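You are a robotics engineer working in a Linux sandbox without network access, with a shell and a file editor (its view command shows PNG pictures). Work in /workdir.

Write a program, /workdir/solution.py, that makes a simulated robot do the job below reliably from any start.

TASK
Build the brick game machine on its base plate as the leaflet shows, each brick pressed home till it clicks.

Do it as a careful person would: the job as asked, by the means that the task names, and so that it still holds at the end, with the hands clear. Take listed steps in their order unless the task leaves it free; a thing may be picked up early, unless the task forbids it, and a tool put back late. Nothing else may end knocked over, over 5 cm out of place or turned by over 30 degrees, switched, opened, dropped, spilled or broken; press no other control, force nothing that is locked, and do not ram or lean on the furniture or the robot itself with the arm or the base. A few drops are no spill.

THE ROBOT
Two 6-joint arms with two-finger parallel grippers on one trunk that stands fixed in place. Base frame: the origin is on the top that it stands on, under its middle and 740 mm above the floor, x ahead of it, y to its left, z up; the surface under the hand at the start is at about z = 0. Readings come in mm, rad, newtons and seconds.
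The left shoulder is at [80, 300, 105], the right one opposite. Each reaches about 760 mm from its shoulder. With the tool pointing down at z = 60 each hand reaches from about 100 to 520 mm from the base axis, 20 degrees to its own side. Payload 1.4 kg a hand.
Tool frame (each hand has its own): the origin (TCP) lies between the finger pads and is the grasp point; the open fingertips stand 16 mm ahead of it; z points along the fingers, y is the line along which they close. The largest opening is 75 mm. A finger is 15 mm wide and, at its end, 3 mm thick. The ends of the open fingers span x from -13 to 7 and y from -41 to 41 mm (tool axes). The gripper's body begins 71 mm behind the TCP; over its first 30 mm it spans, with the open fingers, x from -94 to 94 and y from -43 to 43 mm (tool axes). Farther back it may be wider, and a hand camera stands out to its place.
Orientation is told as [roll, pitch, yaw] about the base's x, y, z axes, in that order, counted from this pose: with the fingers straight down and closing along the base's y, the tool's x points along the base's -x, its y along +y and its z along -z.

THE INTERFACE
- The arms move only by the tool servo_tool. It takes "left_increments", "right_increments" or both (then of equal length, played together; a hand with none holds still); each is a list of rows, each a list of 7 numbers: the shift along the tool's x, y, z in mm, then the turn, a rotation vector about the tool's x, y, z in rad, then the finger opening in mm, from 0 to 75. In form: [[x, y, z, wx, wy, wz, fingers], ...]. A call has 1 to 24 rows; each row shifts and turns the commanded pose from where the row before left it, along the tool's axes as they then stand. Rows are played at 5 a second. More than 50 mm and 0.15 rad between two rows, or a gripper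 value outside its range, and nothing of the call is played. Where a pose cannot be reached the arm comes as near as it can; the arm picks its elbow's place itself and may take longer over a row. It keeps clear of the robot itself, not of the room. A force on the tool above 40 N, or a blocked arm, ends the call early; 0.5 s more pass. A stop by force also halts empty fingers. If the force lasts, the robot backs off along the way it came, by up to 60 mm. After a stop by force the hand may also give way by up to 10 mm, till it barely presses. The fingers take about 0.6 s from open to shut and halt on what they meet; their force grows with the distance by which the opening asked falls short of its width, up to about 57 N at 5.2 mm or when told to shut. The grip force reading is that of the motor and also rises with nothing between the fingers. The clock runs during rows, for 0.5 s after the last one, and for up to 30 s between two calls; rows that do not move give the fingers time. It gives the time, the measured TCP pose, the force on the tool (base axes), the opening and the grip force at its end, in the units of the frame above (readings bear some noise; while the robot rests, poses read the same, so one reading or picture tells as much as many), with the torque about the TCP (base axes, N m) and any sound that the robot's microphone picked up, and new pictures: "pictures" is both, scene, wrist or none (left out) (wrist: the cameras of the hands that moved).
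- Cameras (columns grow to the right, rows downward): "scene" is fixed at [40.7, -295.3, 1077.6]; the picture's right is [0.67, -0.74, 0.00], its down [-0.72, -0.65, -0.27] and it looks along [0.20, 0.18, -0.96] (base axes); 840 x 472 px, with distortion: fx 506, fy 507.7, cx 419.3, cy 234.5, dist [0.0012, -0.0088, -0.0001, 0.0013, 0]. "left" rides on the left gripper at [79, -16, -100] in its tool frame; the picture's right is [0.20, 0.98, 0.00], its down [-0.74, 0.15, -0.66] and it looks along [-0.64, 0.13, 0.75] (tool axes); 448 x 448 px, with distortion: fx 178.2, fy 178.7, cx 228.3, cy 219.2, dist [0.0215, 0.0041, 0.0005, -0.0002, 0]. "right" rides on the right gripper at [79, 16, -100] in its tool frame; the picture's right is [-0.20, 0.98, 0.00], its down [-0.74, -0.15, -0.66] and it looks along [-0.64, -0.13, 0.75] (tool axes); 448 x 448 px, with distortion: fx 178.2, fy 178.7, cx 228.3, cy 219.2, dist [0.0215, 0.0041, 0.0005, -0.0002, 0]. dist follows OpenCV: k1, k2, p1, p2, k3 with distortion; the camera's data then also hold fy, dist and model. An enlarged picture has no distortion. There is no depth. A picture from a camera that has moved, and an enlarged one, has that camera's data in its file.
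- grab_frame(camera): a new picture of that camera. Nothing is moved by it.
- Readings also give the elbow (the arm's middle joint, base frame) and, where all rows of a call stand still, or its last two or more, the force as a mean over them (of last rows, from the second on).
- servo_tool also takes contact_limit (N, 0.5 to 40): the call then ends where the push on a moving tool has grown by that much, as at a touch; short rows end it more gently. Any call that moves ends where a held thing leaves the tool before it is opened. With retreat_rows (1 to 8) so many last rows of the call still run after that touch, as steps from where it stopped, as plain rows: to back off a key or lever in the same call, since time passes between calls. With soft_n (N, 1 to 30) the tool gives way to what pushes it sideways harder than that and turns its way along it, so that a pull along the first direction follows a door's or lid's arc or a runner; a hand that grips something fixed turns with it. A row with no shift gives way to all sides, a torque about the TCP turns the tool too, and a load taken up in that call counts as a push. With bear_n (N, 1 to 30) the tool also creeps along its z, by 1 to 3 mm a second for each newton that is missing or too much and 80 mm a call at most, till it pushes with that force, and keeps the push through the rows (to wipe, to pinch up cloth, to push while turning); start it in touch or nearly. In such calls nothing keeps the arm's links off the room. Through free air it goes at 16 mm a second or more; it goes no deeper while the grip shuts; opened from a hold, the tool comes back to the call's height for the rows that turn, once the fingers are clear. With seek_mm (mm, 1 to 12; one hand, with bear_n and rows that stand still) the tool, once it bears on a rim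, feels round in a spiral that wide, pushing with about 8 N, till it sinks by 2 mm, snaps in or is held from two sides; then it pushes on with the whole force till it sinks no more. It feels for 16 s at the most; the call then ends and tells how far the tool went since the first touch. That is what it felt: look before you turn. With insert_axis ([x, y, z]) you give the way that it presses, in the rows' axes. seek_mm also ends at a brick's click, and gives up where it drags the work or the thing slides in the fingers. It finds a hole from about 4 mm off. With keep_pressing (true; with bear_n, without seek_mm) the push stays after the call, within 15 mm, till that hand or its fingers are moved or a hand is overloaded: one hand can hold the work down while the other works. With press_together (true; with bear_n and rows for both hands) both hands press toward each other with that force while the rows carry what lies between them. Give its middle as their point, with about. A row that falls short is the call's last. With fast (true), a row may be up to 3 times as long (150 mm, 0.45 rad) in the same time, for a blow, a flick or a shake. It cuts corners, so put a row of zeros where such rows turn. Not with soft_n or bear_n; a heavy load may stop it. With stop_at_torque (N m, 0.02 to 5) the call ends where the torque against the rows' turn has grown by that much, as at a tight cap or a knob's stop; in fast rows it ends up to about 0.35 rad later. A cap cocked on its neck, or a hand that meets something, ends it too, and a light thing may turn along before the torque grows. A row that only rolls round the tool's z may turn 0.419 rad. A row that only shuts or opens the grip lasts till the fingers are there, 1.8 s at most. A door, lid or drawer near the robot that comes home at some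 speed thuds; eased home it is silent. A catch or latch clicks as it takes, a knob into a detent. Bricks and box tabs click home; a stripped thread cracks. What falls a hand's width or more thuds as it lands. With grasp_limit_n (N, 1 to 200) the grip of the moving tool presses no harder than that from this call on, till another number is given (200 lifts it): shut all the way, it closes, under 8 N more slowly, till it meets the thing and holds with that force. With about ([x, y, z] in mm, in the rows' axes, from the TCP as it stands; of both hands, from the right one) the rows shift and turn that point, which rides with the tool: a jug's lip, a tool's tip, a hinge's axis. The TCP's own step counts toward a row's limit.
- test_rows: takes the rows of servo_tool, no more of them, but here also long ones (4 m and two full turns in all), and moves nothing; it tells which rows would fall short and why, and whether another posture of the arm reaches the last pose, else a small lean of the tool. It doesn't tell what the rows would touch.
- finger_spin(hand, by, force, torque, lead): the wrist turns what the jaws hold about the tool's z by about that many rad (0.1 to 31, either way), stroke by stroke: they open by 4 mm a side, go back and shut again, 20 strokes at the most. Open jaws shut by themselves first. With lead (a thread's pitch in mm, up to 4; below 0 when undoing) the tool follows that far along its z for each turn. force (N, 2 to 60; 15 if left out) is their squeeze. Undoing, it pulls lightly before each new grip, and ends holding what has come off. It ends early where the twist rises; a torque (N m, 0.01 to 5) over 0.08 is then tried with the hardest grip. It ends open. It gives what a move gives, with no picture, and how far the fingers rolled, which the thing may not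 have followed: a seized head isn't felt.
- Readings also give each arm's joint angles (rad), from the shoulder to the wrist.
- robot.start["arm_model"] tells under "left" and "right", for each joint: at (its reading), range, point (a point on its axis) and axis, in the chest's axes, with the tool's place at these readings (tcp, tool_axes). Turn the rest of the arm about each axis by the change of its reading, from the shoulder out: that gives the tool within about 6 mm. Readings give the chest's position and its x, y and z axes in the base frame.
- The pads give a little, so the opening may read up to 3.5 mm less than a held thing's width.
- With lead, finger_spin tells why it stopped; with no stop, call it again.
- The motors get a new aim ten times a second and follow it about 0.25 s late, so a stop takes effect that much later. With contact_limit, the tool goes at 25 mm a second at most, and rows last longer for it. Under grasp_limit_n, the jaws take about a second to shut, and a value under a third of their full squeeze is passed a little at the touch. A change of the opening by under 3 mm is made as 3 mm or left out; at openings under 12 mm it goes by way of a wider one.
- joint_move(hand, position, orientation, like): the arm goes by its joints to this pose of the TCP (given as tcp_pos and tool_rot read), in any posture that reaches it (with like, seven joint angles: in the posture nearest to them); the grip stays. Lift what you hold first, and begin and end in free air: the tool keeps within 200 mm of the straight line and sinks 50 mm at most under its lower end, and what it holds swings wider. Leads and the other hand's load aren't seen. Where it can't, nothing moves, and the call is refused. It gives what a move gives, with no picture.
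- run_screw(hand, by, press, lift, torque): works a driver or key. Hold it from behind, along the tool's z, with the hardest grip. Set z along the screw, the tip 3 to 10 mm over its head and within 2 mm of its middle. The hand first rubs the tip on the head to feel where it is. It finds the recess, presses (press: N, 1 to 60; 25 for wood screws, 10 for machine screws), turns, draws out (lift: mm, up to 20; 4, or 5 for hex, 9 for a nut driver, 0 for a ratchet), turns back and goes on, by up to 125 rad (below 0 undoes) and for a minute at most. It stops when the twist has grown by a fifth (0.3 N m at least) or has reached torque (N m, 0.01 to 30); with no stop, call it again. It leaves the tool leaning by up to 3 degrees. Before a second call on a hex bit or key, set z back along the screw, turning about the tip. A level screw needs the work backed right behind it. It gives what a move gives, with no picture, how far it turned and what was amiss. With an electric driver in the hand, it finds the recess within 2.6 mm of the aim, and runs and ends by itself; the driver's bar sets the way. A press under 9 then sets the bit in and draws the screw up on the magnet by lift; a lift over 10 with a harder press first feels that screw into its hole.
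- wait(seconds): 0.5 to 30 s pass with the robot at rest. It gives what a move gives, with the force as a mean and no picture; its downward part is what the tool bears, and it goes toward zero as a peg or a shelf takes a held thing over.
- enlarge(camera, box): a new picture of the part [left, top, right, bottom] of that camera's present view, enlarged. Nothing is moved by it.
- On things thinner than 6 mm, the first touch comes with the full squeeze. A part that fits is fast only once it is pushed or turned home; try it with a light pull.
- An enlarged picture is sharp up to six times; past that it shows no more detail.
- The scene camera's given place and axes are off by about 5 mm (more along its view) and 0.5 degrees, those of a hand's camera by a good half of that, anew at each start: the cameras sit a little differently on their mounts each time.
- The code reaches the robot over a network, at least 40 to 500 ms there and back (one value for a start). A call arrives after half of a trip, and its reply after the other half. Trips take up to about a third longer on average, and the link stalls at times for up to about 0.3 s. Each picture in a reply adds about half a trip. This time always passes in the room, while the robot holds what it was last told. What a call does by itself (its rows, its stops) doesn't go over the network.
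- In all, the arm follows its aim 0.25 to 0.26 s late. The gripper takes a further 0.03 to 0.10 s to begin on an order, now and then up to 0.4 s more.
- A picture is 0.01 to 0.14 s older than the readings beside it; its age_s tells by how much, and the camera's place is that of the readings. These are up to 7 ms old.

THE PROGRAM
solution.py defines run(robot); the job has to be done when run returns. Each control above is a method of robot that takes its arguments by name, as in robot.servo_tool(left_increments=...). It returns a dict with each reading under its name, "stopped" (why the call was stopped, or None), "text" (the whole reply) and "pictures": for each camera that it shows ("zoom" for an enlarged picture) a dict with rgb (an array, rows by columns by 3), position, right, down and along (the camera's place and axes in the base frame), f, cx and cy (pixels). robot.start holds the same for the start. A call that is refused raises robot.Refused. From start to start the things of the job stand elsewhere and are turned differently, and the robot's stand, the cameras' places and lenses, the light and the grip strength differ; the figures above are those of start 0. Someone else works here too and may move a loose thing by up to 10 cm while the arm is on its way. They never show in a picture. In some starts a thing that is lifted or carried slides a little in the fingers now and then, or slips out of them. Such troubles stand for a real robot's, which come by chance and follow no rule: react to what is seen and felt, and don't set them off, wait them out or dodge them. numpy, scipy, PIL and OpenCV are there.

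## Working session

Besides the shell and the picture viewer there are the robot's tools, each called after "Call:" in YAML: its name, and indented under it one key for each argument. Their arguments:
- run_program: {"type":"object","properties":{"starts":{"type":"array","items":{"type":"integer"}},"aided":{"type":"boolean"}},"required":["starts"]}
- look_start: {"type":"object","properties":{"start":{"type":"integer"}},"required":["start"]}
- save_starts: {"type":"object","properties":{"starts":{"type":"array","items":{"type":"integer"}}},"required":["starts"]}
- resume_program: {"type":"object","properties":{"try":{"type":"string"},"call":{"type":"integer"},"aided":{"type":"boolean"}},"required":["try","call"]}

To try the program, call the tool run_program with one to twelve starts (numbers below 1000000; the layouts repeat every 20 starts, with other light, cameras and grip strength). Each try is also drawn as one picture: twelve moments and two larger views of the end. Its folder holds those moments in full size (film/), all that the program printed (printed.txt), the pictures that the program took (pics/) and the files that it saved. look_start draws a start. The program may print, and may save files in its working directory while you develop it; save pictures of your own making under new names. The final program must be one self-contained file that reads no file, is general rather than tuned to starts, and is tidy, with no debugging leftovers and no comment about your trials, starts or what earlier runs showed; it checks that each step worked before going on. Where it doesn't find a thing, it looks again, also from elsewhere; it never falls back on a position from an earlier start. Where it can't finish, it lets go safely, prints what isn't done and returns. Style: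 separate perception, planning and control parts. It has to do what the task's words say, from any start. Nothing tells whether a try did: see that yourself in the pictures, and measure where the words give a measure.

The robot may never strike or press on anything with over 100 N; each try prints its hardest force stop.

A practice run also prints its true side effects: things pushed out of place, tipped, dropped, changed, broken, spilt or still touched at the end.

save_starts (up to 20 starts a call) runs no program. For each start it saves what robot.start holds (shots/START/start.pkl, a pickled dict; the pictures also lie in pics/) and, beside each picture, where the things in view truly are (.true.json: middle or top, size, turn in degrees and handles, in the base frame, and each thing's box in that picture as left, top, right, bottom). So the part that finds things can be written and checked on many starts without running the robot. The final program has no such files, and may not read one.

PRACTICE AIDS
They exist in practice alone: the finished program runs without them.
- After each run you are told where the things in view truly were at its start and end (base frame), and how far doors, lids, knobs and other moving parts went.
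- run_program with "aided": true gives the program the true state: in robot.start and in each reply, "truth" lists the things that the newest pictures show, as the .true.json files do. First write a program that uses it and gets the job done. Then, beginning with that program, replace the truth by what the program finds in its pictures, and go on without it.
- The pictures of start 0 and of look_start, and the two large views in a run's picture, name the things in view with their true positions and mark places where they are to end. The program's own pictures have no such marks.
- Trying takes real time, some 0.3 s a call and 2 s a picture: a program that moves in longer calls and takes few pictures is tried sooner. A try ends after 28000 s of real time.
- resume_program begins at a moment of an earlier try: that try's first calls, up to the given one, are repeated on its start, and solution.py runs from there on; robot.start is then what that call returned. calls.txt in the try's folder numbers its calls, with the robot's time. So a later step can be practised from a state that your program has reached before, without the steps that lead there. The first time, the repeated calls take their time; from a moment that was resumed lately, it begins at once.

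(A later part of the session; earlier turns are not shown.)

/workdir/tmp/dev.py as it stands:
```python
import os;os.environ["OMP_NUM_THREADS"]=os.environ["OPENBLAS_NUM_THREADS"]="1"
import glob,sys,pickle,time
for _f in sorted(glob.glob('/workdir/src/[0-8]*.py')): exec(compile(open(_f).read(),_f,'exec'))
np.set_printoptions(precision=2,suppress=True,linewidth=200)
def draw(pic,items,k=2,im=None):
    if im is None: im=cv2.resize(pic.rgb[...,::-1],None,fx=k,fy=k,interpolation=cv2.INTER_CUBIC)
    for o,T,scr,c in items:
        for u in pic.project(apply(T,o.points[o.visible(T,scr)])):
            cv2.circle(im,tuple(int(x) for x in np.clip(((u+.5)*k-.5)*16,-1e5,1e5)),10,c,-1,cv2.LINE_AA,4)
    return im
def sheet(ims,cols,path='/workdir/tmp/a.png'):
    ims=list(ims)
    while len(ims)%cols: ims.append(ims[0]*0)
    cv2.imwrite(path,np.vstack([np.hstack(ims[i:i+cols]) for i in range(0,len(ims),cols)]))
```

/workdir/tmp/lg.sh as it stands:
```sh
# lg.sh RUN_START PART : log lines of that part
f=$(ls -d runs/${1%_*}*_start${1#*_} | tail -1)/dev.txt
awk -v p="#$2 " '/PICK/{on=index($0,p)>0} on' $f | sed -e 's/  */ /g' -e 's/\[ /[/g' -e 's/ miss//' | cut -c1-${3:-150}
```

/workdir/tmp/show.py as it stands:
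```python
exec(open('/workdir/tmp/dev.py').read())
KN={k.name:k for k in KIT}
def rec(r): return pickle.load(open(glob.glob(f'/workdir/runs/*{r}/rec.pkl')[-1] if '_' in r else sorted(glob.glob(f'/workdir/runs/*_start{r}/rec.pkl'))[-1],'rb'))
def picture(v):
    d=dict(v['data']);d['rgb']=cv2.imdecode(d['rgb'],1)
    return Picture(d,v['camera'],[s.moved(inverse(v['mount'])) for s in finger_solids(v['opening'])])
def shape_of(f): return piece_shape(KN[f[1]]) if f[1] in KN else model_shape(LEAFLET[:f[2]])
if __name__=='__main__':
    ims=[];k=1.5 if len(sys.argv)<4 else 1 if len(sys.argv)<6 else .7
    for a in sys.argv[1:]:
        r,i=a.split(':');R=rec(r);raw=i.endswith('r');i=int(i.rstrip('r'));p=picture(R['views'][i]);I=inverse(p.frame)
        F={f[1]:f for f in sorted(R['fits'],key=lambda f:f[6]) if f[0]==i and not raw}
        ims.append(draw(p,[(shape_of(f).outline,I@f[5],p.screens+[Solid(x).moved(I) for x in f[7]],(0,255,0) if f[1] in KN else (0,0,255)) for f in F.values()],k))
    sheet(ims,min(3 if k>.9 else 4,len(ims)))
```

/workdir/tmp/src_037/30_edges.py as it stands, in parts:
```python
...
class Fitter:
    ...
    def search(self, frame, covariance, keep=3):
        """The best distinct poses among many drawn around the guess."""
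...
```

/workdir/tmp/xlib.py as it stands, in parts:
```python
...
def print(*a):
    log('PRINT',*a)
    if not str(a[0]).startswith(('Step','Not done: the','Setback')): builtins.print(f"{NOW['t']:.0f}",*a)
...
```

```bash
cd /workdir; sh tmp/lg.sh 037_308 4 170 | sed -n 1,22p; echo; sh tmp/lg.sh 037_309 12 170 | grep -v found | sed -n 1,50p
```

```text
[453 c263 v88] PICK #4 black 2x2 brick [327. 105. 21.] y45 t1 s0.87 right own 104 cost 1.9 facing 0 pitch -0.30 studs False skew 0.00 None
[463 c267 v89] found ['black 2x2 brick [327. 104. 20.] y45 t1 s0.95']
[487 c288 v94] PRINT Setback: the fingers did not come into line with the black 2x2 brick
[493 c292 v94] PICK #4 black 2x2 brick [325. 106. 21.] y45 t1 s0.87 left own 132 cost 2.0 facing 3 pitch -0.30 studs False skew 0.00 None
[502 c297 v95] found ['black 2x2 brick [326. 105. 19.] y45 t0 s0.87']
[510 c304 v97] grasp err [0.11 -0.24 -0.03 0.12 -0.64 -0.21] pulses 1 s0.64
[516 c308 v98] held 30.7 0.61 [0.27 0.11 -0.03 0.63 -0.27 0.14]
[519 c310 v99] appro 0 [-1.88 15.2 21.87 2.24 -0.6 -0.75] 0.56 0.67 F [-5.5 10.9 -4.6] W [306.6 -127.8 33.4] [0.5 0.1] d0.0
[530 c318 v100] land 0 [1.94 1.1 9.18 -1.2 0.33 -0.2 ] 0.53 0.60 F [-1.3 2.3 2.5] W [302.8 -129.3 34.1] [0.5 -0. ] d1.0
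[532 c320 v101] land 0 [0.15 0.15 10.28 -0.66 0.37 0.47] 0.52 0.62 F [-0.5 0.3 1.7] W [303.3 -129. 34. ] [0.3 -0.1] d-0.4
[534 c322 v102] land 0 [0.08 0.26 10.04 -0.61 0.61 0.25] 0.52 0.61 F [-1.1 1.6 -0.3] W [303.3 -128.9 34.1] [0.3 -0.1] d-0.5
[536 c324 v103] land 0 [0.08 0.3 10.13 -0.72 0.52 0.26] 0.54 0.62 F [2.5 -2.1 1.8] W [303.8 -129. 34.2] [0.3 -0. ] d-0.4
[538 c326 v104] land 0 [-0.12 0.35 10.21 -0.77 0.74 0.17] 0.51 0.61 F [-0.5 2.8 0.3] W [304.4 -129. 34.2] [0.3 -0.1] d-0.4
[540 c328 v105] land 0 [-0.18 0.39 9.73 -0.87 0.4 0.49] 0.51 0.60 F [-0.2 -0.3 0.6] W [304.8 -129.2 34.2] [0.4 -0. ] d-0.3
[542 c330 v106] land 0 [-0.31 0.45 9.56 -0.93 0.44 0.47] 0.53 0.62 F [0.2 -1.2 1. ] W [305.6 -129.7 34.4] [0.4 -0.1] d-0.1
[544 c332 v107] land 0 [-0.17 0.53 8.65 -1.05 0.15 0.24] 0.50 0.62 F [2.5 -4.3 1.9] W [306.8 -129.6 34.5] [0.3 -0.1] d-0.2
[545 c334 v108] land 0 [-0.2 0.55 8.81 -1.24 0.01 0.27] 0.55 0.61 F [0.7 -2.2 0.7] W [307.8 -130.1 34.6] [0.4 -0.1] d-0.1
[547 c336 v109] land 0 [-0.78 0.46 9.16 -1.68 0.62 0.1 ] 0.52 0.62 F [0.5 -1.5 1.2] W [309.1 -131.1 34.5] [0.3 -0. ] d-0.2
[549 c338 v110] land 0 [-0.68 0.63 9.07 -1.51 -0.27 0.19] 0.49 0.61 F [-3. 3.1 -1.3] W [310.9 -133.2 34.4] [0.5 0.1] d0.1
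[551 c340 v111] land 0 [1.47 0.47 8.9 -1.08 0.57 0.55] 0.52 0.62 F [1.4 -2.7 1.5] W [310.4 -133. 34.1] [0.4 -0.1] d-0.2
[556 c344 v112] land 0 [2.59 3.12 4.92 -0.36 0.18 0.64] 0.55 0.64 F [-5.1 7.1 0.2] W [310.9 -132.7 33.3] [0.3 -0.2] d-0.1
[562 c348 v113] land 0 [2.65 3.48 6.82 -0.58 0.35 0.55] 0.57 0.64 F [6.2 -9.7 1.5] W [310.9 -132.8 34.6] [0.4 -0.1] d-0.2

[1033 c778 v230] PICK #12 white 1x2 plate [133. -134. 5.] y105 t1 s0.88 left own 31 cost 5.3 facing 1 pitch -0.30 studs True skew 0.00 None
[1070 c808 v236] PRINT Setback: the fingers did not come into line with the white 1x2 plate
[1074 c812 v236] PICK #12 white 1x2 plate [136. -133. 12.] y102 t1 s0.88 left own 37 cost 6.6 facing 1 pitch -0.30 studs True skew 0.00 None
[1088 c826 v240] PRINT Setback: the white 1x2 plate was lost from sight
[1101 c834 v240] allows True
[1101 c834 v240] PICK #12 white 1x2 plate [133. -133. 10.] y104 t1 s0.88 left own 16 cost 9.1 facing 3 pitch -0.15 studs True skew 0.00 None
[1122 c852 v245] grasp err [0.78 0.62 1.42 -1.69 -0.53 -0.72] pulses 8 s0.53
[1126 c856 v246] held 24.6 0.63 [-0.55 -2.56 0.37 0.44 3.43 -1.13]
[1129 c858 v247] appro 0 [-1.76 0.5 30.86 1.16 -1.44 1.17] 0.65 0.68 F [-3.1 4.5 -2.8] W [328. -16.6 79.4] [1. 0.2] d0.0
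[1135 c863 v248] land 0 [3.53 -1.6 6.1 0.16 -0.41 0.57] 0.66 0.62 F [-5.5 6.3 -1.8] W [326.6 -16.7 79.4] [0.7 0.1] d0.2
[1136 c865 v249] land 0 [1.25 1.49 7.54 -0.32 -0.16 0.7 ] 0.63 0.62 F [0.3 -0.2 1.3] W [326.6 -17.1 79.5] [0.7 0.2] d-0.1
[1138 c867 v250] land 0 [-0.44 -0.74 7.38 -0.8 0.21 0.78] 0.64 0.63 F [-2.2 1.7 -0.2] W [327.2 -16.4 79.5] [0.7 0.2] d0.3
[1140 c869 v251] land 0 [-0.04 0.15 7.39 -0.76 0.01 0.3 ] 0.65 0.63 F [-0.8 0.7 0.3] W [327.7 -17.2 79.5] [0.7 0.3] d0.4
[1144 c873 v252] land 0 [-0.01 0.18 5.39 -0.12 0.05 0.29] 0.66 0.60 F [-6.1 8.5 -0.4] W [327.7 -17.1 79.1] [0.7 0.3] d0.3
[1146 c875 v253] push 3.5 [-0.01 0.12 5.36 0.19 0.12 0.27] 0.64 0.60 F [-6. 8. 1.6] W [327.6 -17.2 79. ] [0.7 0.4] d0.1
[1148 c877 v254] push 5.0 [0. -0.01 5.28 0.39 0.22 0.17] 0.65 0.61 F [-5.8 5.9 3.5] W [327.5 -17.2 78.7] [0.7 0.4] d0.1
[1150 c878 v254] HEARD pop | ['push', 'press']
[1150 c879 v255] push 7.0 [-0.07 0.87 4.39 0.54 -0.04 0.32] 0.62 0.54 F [-2.3 2.6 7.2] W [326.8 -17.8 78.4] [0.7 0.2] d0.0
[1156 c883 v255] offset [0. -0.3] after [-0.02 0.58]
[1156 c884 v256] land 0 [0.03 0.12 11.55 -0.51 -0. 0.36] 0.63 0.52 F [3.8 -3.6 -1. ] W [327.8 -17.3 80.1] [0.7 0.5] d-0.3
[1157 c886 v257] land 0 [0.01 0.22 4.75 0.35 -0.16 0.35] 0.62 0.52 F [-3.8 5.1 -2.2] W [327.1 -16.3 80. ] [0.7 0.2] d-0.3
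[1159 c888 v258] land 0 [-0.02 -0.34 4.76 0.17 -0.17 0.42] 0.65 0.53 F [-0.6 -0.6 -0.5] W [327.3 -16.4 79.4] [0.7 0.1] d-0.1
[1162 c891 v259] land 0 [-0.03 -0.25 4.13 0.24 -0.06 0.28] 0.64 0.52 F [-6.3 7.9 0.2] W [327. -16.4 79. ] [0.7 -0. ] d-0.2
[1164 c893 v260] push 3.5 [-0.05 -0.32 4.17 0.36 0.01 0.21] 0.64 0.52 F [-4.3 4.4 3.5] W [326.9 -16.3 78.9] [0.7 -0. ] d-0.2
[1166 c895 v261] push 5.0 [-0.07 -0.22 4.08 0.6 0.04 0.24] 0.66 0.53 F [-6.5 6.7 3.4] W [327. -16.4 78.9] [0.7 -0. ] d-0.2
[1168 c897 v262] push 7.0 [-0.07 0.02 3.78 0.7 -0.11 0.26] 0.65 0.53 F [-4. 4. 6.] W [326.9 -16.6 78.6] [0.7 -0.1] d-0.2
[1177 c905 v265] PRINT Setback: the model is not where it was
[1197 c920 v266] find_model
[1214 c928 v268] inspect_model
[1249 c941 v272] PICK #12 white 1x2 plate [149. -1. 10.] y31 t1 s0.68 right own 41 cost 5.6 facing 1 pitch -0.15 studs True skew 0.00 None
[1272 c955 v275] grasp err [-0.09 0.79 0.06 0.18 0.58 -0.73] pulses 2 s0.53
[1276 c959 v276] held 24.6 0.66 [0.05 0.68 -0.35 -1.24 0.92 0.24]
[1278 c961 v277] appro 19.0 [2.97 -6.17 29.92 -1.26 0.1 -0.38] 0.72 0.64 F [-7.2 -6.9 -5.4] W [330.6 -22.9 80. ] [0.4 -1. ] d0.0
[1283 c965 v278] land 0 [0.71 0.34 5.6 -0.35 0.3 -0.06] 0.61 0.51 F [-3.5 -3.4 -1.1] W [332.5 -25.6 80.7] [0.5 -0.7] d0.1
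[1284 c967 v279] land 0 [-2. -0.01 3.56 0.49 0.39 -0.67] 0.59 0.50 F [3. 3.3 0.8] W [332.8 -25.5 80.2] [0.5 -0.7] d-0.2
[1286 c969 v280] land 0 [-0.11 0.03 4.99 -0.26 -0.79 0.36] 0.56 0.50 F [-0.2 -0.3 -1.3] W [333.3 -25.8 80.2] [0.5 -0.8] d0.0
[1288 c971 v281] land 0 [-0.33 0.05 -1.29 0.58 0.37 -0.13] 0.54 0.51 F [-3.7 -3.9 -0.3] W [333.4 -26.2 80.3] [0.5 -0.7] d-0.4
[1290 c974 v283] obser 3.5 [-1.04 -0.16 -8.03 0.39 1.47 -0.22] 0.54 0.68 F [-1.1 -1.3 1.9] W [332.7 -25.4 79.9] [0.5 -0.9] d-0.4
[1290 c974 v283] push 0 [-1.04 -0.16 -8.03 0.39 1.47 -0.22] 0.54 0.68 F [-1.1 -1.3 1.9] W [332.7 -25.4 79.9] [0.5 -0.9] d-0.4
[1294 c978 v284] caugh 0 [-0.43 -0.24 -2.57 -0.33 0.6 -0.24] 0.55 0.69 F [4.2 4.1 -0.6] W [332.3 -25.2 80.5] [0.5 -0.8] d0.3
[1294 c978 v284] PRINT Setback: the model gave way
[1315 c993 v285] find_model
[1332 c1000 v287] inspect_model
[1386 c1019 v293] PRINT The black 2x4 plate is not in its place
[1386 c1019 v293] look_around
[1446 c1039 v299] search_table
[1528 c1084 v320] look_around
[1575 c1101 v326] search_table
[1664 c1150 v348] search_table
[1747 c1195 v368] search_table
```

```bash
cd /workdir; cat tmp/t73.py; python3 tmp/t73.py | head -70
```

```text
import glob,re,sys,collections,numpy as np
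np.set_printoptions(precision=1,suppress=True,linewidth=200)
S=collections.defaultdict(list);F=collections.defaultdict(list)
for f in sorted(glob.glob('runs/03[1-7]_start*/dev.txt')):
    T=[]
    for l in open(f):
        if 'PICK' in l:n=int(re.search(r'#(\d+)',l)[1]);T=[];c=False
        m=re.search(r'push ([\d.]+) miss \[([^\]]*)\].* d(\S+)',l)
        if m:
            v=[float(x) for x in m[2].split()]
            if m[1]=='3.5':T.append([])
            if T:T[-1].append((float(m[1]),v[2],v[0],v[1]))
        if 'HEARD click' in l:c=True
        if 'SEATED' in l and T:
            S[n].append((len(T),T[-1][0][1],T[-1][-1][1],c,f[5:17]))
            if len(T)>1:F[n].append((T[0][0][1],T[0][0][2],T[0][0][3],T[-1][0][1],T[-1][-1][1]))
for n in sorted(S):
    a=np.array([s[:4] for s in S[n] if s[0]==1]);print(n,len(S[n]),'first ok',len(a),'touch',np.percentile(a[:,1],[25,50,90,100]),'final',np.percentile(a[:,2],[0,50,90,100]),'high:',[(s[4][9:],round(s[2],1)) for s in S[n] if s[2]>1.2 and not s[3]])
    if n not in(12,13,16):print('    fails',*np.array(F[n]))
1 36 first ok 35 touch [3.4 3.5 3.5 3.6] final [-0.1  0.2  0.5  0.9] high: []
    fails [ 4.6  0.3 -0.   3.5  0.4]
2 36 first ok 36 touch [3.4 3.5 3.6 3.8] final [-0.2  0.2  0.5  0.7] high: []
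    fails
3 36 first ok 36 touch [3.4 3.5 3.8 4.8] final [-0.1  0.2  0.3  0.6] high: []
    fails
4 36 first ok 29 touch [3.2 3.4 3.8 4. ] final [-0.7  0.3  0.7  0.9] high: []
    fails [ 3.7 -0.6  0.2  3.   0.1] [ 4.1 -0.4 -0.1  3.3  0.3] [ 4.  -0.5  0.4  3.3  0.2] [ 4.3 -0.5  0.7  0.5  0.7] [ 4.  -0.5  0.   3.4  0.4] [ 4.  -0.   0.2  3.2  0.2] [ 3.4 -0.1  1.1  3.5  0.3]
5 34 first ok 34 touch [2.8 3.1 3.4 3.9] final [-0.3  0.1  0.4  1.2] high: [('302', 1.2)]
    fails
6 33 first ok 32 touch [2.8 3.  3.3 3.5] final [-0.5  0.2  0.5  0.8] high: []
    fails [3.8 0.4 0.5 2.8 0.6]
7 33 first ok 32 touch [3.5 3.7 3.9 4.1] final [-0.   0.3  0.6  0.7] high: []
    fails [ 4.5  0.6 -0.5  3.5  0.2]
8 31 first ok 31 touch [3.4 3.5 3.6 3.8] final [-0.2  0.2  0.6  0.7] high: []
    fails
9 31 first ok 31 touch [3.3 3.4 3.6 3.9] final [-0.3  0.1  0.3  0.9] high: []
    fails
10 31 first ok 27 touch [3.3 3.4 3.7 4.2] final [-0.3  0.1  0.4  0.6] high: []
    fails [ 4.6  0.5  0.   2.7 -0.1] [ 5.5  0.2  0.2  2.9 -0.5] [4.8 0.3 0.2 4.5 1.2] [ 4.5 -0.2  0.5  2.5  0.3]
11 31 first ok 24 touch [2.7 2.8 3.4 3.6] final [-0.6 -0.1  0.3  0.7] high: [('226', 4.0), ('302', 3.9)]
    fails [ 3.8 -0.3  0.2  2.9  0.5] [ 2.8  0.  -0.2  4.3  4. ] [ 4.  -0.3  0.2  3.  -0.2] [ 2.8 -0.1 -0.1  4.2  3.9] [3.7 0.1 0.3 4.3 1.8] [ 3.8  0.2 -0.2  3.   0.2] [ 3.5 -0.2  0.7  3.1 -0. ]
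12 27 first ok 24 touch [2.9 3.1 4.2 5.1] final [-0.2  0.3  0.6  0.7] high: []
13 28 first ok 15 touch [1.1 2.2 2.6 3.2] final [-0.7 -0.1  0.2  0.6] high: []
14 26 first ok 25 touch [3.5 3.6 3.7 3.8] final [-0.3  0.1  0.5  0.6] high: []
    fails [ 4.1  0.3 -0.5  3.4  0.5]
15 26 first ok 23 touch [3.2 3.5 3.6 3.8] final [-0.1  0.2  0.7  0.8] high: []
    fails [3.9 0.3 0.5 3.1 0.1] [5.  0.9 0.3 3.6 0.6] [ 4.6 -0.   0.3  3.5  0.2]
16 25 first ok 15 touch [3.1 3.4 4.3 5.3] final [0.1 0.8 1.9 2.7] high: [('223', 3.4), ('225', 1.7), ('260', 1.6), ('265', 1.7), ('270', 2.7), ('272', 3.9), ('277', 2.6), ('301', 4.2), ('303', 2.1), ('304', 2.8), ('308', 1.7), ('311', 3.8), ('312', 1.5), ('314', 2.4), ('315', 2.9)]
17 17 first ok 16 touch [3.3 3.4 3.8 4. ] final [-0.4  0.   0.4  1.5] high: [('311', 1.5)]
    fails [4.3 0.2 0.1 3.8 0.5]
```

```bash
cd /workdir; python3 tmp/show.py 309:253r 309:255r 309:256r 309:262r 309:264r 309:265r; python3 -c "
import cv2;print(cv2.imread('/workdir/tmp/a.png').shape)"
```

```text
(628, 1256, 3)
```

View /workdir/tmp/a.png

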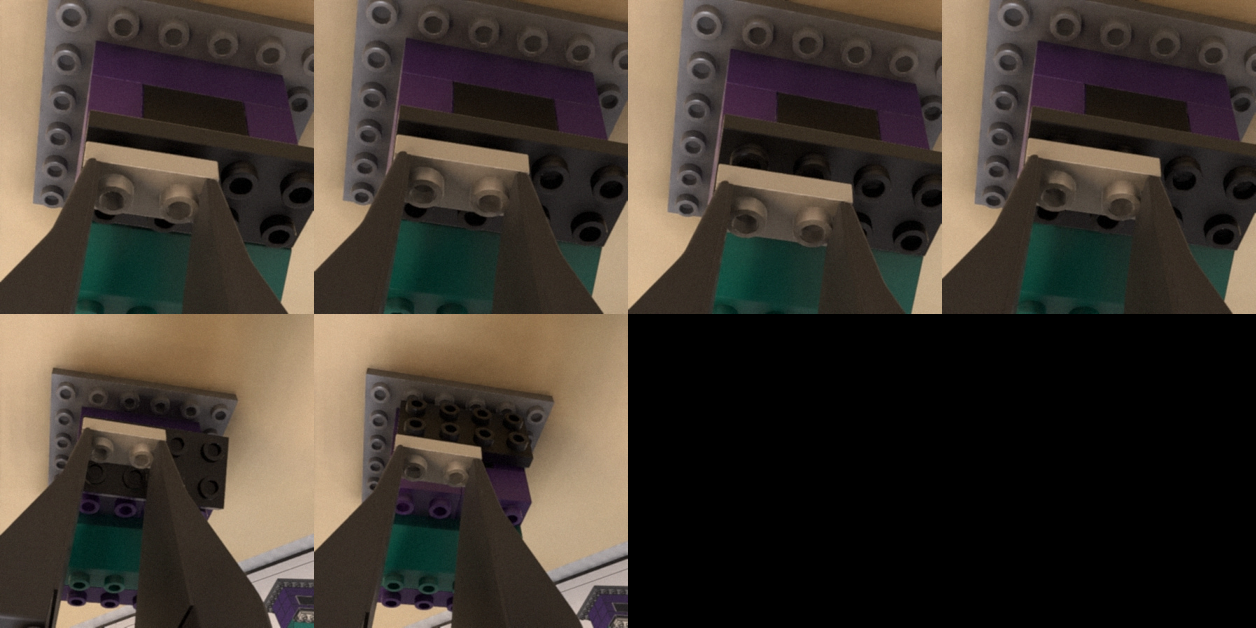

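```bash
cd /workdir; cat > tmp/t75.py <<'EOF'
import glob,re,sys
for N in map(int,sys.argv[2:]):
  for f in sorted(glob.glob(f'runs/{sys.argv[1]}_start*/dev.txt')):
    o='';n=0
    for l in open(f):
        if 'PICK' in l:n=int(re.search(r'#(\d+)',l)[1])
        if n!=N:continue
        m=re.search(r'push ([\d.]+) miss \[([^\]]*)\].*F \[([^\]]*)\]',l)
        if m:
            v=[float(x) for x in m[2].split()]
            o+=(f' | ({v[0]:.1f},{v[1]:.1f})' if m[1]=='3.5' else '')+f' {v[2]:.1f}'
        if 'HEARD' in l:o+=l.split('HEARD ')[1].split('|')[0].strip().replace('click','C').replace('pop','X')+('f' if 'fingertips' in l else '')
    if o:print(N,f.split('start')[1][:3],o)
EOF
python3 tmp/t75.py '03[1-7]' 12 13
```

```text
12 220  | (0.1,0.1) 2.8 1.9 0.4 0.4CfXfC, XfC, XfCfXf
12 222  | (0.1,0.7) 3.5 3.2 1.1C 0.1
12 223  | (-0.1,-0.3) 0.4 0.4 0.4 0.3Cf
12 225  | (0.1,-0.7) 4.4 4.3X 4.2 | (-0.0,0.2) 3.3 2.8 0.4 0.4CfCf
12 226  | (0.1,0.8) 3.2 0.7 0.6 0.6Cf
12 230  | (-0.2,0.1) 2.6 -0.1 -0.1 -0.1
12 231  | (-0.1,-0.7) 3.2 0.9C 0.2
12 233  | (-0.1,0.7) 3.4 3.3 0.7 0.7CfXCf
12 236  | (-0.5,0.0) 5.0 5.0 5.0 5.0 | (0.1,-0.1) 3.1 2.9 2.4C 0.1
12 237  | (0.0,0.4) 2.9 0.7C 0.2
12 260 X, X 1.2 1.1 1.1 1.2CfCf
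12 263  | (-0.3,-0.4) 3.9 3.9 3.7 0.5 0.6XfCfCf
12 265  | (-0.2,0.4) 2.9 0.9C 0.2 0.2
12 270  | (0.1,-0.2) 3.0 1.2 0.2 0.2C
12 272  | (-0.0,0.8) 4.1 4.0X 3.7 | (-0.2,-0.1) 2.9 2.5 0.2 0.2CfCf
12 275  | (0.3,0.4) 5.1 5.0 5.1X, C 0.2Cf
12 277  | (0.0,-0.5) 4.6 4.6 4.5X 0.6CfCf
12 301  | (0.1,0.5) 3.4 3.2 0.6 0.6Cf
12 302  | (0.0,0.6) 3.3 3.0 0.8C 0.3 0.3
12 303 X | (0.1,0.3) 4.3 4.2 0.4 0.4CfCf
12 304  | (0.0,-0.5) 3.0 1.1 0.7 0.7Cf
12 308  | (0.1,0.6) 3.4 3.2C 0.4 0.4
12 309  | (-0.0,0.1) 5.4 5.3X 4.4 | (-0.1,-0.3) 4.2 4.1 3.8 -8.0
12 311  | (0.1,-0.2) 2.9 2.5C 0.0 -0.1
12 312  | (0.0,-0.2) 2.5 0.6 0.3 0.2Cf
12 314  | (0.1,-0.3) 3.0 0.6 0.3 0.2Cf
12 315  | (0.1,0.4) 3.8 3.8 2.8C 0.3 0.2
12 316  | (0.1,-0.2) 2.7 2.7C -0.1 -0.2
12 319  | (0.1,-0.4) 3.1 3.0C 0.3 0.3
13 220  | (0.2,-0.1) 2.5C 0.2
13 222  | (0.1,0.1) 5.3 5.3 | (-0.1,-0.5) 2.7 0.4 0.6Cf
13 223  | (-0.4,-0.2) 5.6 5.7 | (-0.7,-0.2) 3.3C 0.8
13 225  | (-0.1,-0.1) 5.1 5.1 | (0.1,-0.3) 3.1 0.7 0.7Cf
13 226  | (-0.2,0.3) 2.1C -0.1
13 230  | (0.1,0.5) 2.0 2.0 | (-1.5,0.5) 3.6C 1.7
13 231  | (0.1,0.3) 0.9 0.2C 0.1
13 233  | (-0.2,0.2) 3.5 3.6 | (-0.3,0.8) 4.0 4.0 4.0 | (0.0,0.1) 2.9 1.6 0.2 0.3Cf
13 236  | (0.1,0.1) 2.4 0.3C -0.3
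13 237  | (-0.1,-0.0) 5.4 5.4 | (-0.3,-0.0) 1.3 0.6 0.6C
13 260  | (0.0,0.0) 1.9C -0.2 -0.2
13 263 X | (-0.0,-0.2) 5.2 5.3 | (0.1,-0.2) 4.1 4.1 4.1 | (-0.1,0.3) 2.8 2.5 0.6 0.7CfCf
13 265  | (-0.2,0.0) 3.2 0.6C 0.1 0.1
13 270  | (1.4,1.1) 1.3C 0.2 0.6
13 272  | (-0.4,0.1) 5.2 5.2 | (0.1,0.4) 2.8C 0.3 0.3
13 275  | (-0.1,0.0) -0.0C -0.6 -0.7
13 277 C | (-1.1,-0.3) -0.0 -0.2
13 301  | (0.2,-0.2) 0.5C 0.1 0.1
13 302  | (0.1,0.2) 5.4 5.3 | (0.1,-0.3) 2.9C 0.5 0.5
13 303  | (-0.2,0.2) 2.5C -0.0 -0.1
13 304  | (0.1,0.4) 5.1 5.1 | (0.4,0.1) 4.2 4.2 4.2 | (-0.1,0.1) 1.3 0.3 0.3Cf
13 308  | (0.3,0.1) 2.2 0.2C -0.5 -0.6
13 311  | (0.0,0.3) 2.4C -0.4 -0.5
13 312  | (-0.2,0.0) 5.0 5.0 | (0.1,-0.4) 4.2 4.2 4.2 | (-0.2,0.8) 2.6 2.5 0.1C 0.1
13 314  | (0.2,-0.3) 2.6 2.4C -0.2 -0.2
13 315  | (-0.3,0.2) 6.7 6.8 | (-0.1,-0.6) 5.7 5.7 5.8 | (-0.5,-0.1) 3.8C 0.8 0.9
13 316  | (-0.1,-0.1) 4.8 4.7 | (-0.3,0.1) 3.1 2.1C 0.3 0.4
13 319  | (-0.3,-0.2) 2.6 0.1 0.0Cf
```

```bash
cd /workdir; grep -n "board\.\|Board(\|BOARD_SIZE" src/*.py | grep -v "^src/33" ; grep -ln "Board(\|\.low" tmp/*.py; cat tmp/show.py; cat tmp/dev.py
```

```text
src/20_kit.py:18:BOARD_SIZE = np.array([300.0, 800.0])
src/35_find.py:58:    shape = np.pad(np.ones(np.round(BOARD_SIZE / cell).astype(int), np.float32), 6)
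src/35_find.py:61:    around_plate = (np.abs(lows + BOARD_SIZE / 2 - plate.centre[:2]) < BOARD_SIZE * [0.5, 0.25]).all(1)
src/35_find.py:63:    return Board(low, low + BOARD_SIZE)
src/35_find.py:120:            supports = self.board.supports(self.picture.on_level(middle, 15)) if self.board else [(BOARD_HEIGHT, ORIGIN)]
src/35_find.py:154:        if not 110 < areas.sum() < 60000 or place[0] < 0 or self.board and self.board.before_leaflet(place) < 0:
src/50_space.py:98:        blocks = [block(pose(), [-far] * 3, [far, far, 0]), block(pose(), [*board.low, -far], [*board.high, BOARD_HEIGHT])]
src/50_space.py:99:        foot, half_width = [board.high[0] + 30, (board.low[1] + board.high[1]) / 2, 0], 235
src/50_space.py:100:        right, left = min(board.low[1] - 140, -LEAST_WIDTH), max(board.high[1] + 140, LEAST_WIDTH)
src/55_grasps.py:145:    places[:, 2] = world.board.height(places)
src/55_grasps.py:146:    places = places[(np.abs(world.board.inside(places)) > 52) & (places[:, 0] < world.board.high[0])]
src/65_station.py:88:            cells = table_cells(arm.side, near, far or max(arm.side * board.low[1], arm.side * board.high[1]) + 70)
tmp/off.py
tmp/t15.py
tmp/t20.py
tmp/t36.py
tmp/t44.py
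tmp/t71.py
tmp/xlib.py
exec(open('/workdir/tmp/dev.py').read())
KN={k.name:k for k in KIT}
def rec(r): return pickle.load(open(glob.glob(f'/workdir/runs/*{r}/rec.pkl')[-1] if '_' in r else sorted(glob.glob(f'/workdir/runs/*_start{r}/rec.pkl'))[-1],'rb'))
def picture(v):
    d=dict(v['data']);d['rgb']=cv2.imdecode(d['rgb'],1)
    return Picture(d,v['camera'],[s.moved(inverse(v['mount'])) for s in finger_solids(v['opening'])])
def shape_of(f): return piece_shape(KN[f[1]]) if f[1] in KN else model_shape(LEAFLET[:f[2]])
if __name__=='__main__':
    ims=[];k=1.5 if len(sys.argv)<4 else 1 if len(sys.argv)<6 else .7
    for a in sys.argv[1:]:
        r,i=a.split(':');R=rec(r);raw=i.endswith('r');i=int(i.rstrip('r'));p=picture(R['views'][i]);I=inverse(p.frame)
        F={f[1]:f for f in sorted(R['fits'],key=lambda f:f[6]) if f[0]==i and not raw}
        ims.append(draw(p,[(shape_of(f).outline,I@f[5],p.screens+[Solid(x).moved(I) for x in f[7]],(0,255,0) if f[1] in KN else (0,0,255)) for f in F.values()],k))
    sheet(ims,min(3 if k>.9 else 4,len(ims)))
import os;os.environ["OMP_NUM_THREADS"]=os.environ["OPENBLAS_NUM_THREADS"]="1"
import glob,sys,pickle,time
for _f in sorted(glob.glob('/workdir/src/[0-8]*.py')): exec(compile(open(_f).read(),_f,'exec'))
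np.set_printoptions(precision=2,suppress=True,linewidth=200)
def draw(pic,items,k=2,im=None):
    if im is None: im=cv2.resize(pic.rgb[...,::-1],None,fx=k,fy=k,interpolation=cv2.INTER_CUBIC)
    for o,T,scr,c in items:
        for u in pic.project(apply(T,o.points[o.visible(T,scr)])):
            cv2.circle(im,tuple(int(x) for x in np.clip(((u+.5)*k-.5)*16,-1e5,1e5)),10,c,-1,cv2.LINE_AA,4)
    return im
def sheet(ims,cols,path='/workdir/tmp/a.png'):
    ims=list(ims)
    while len(ims)%cols: ims.append(ims[0]*0)
    cv2.imwrite(path,np.vstack([np.hstack(ims[i:i+cols]) for i in range(0,len(ims),cols)]))
```

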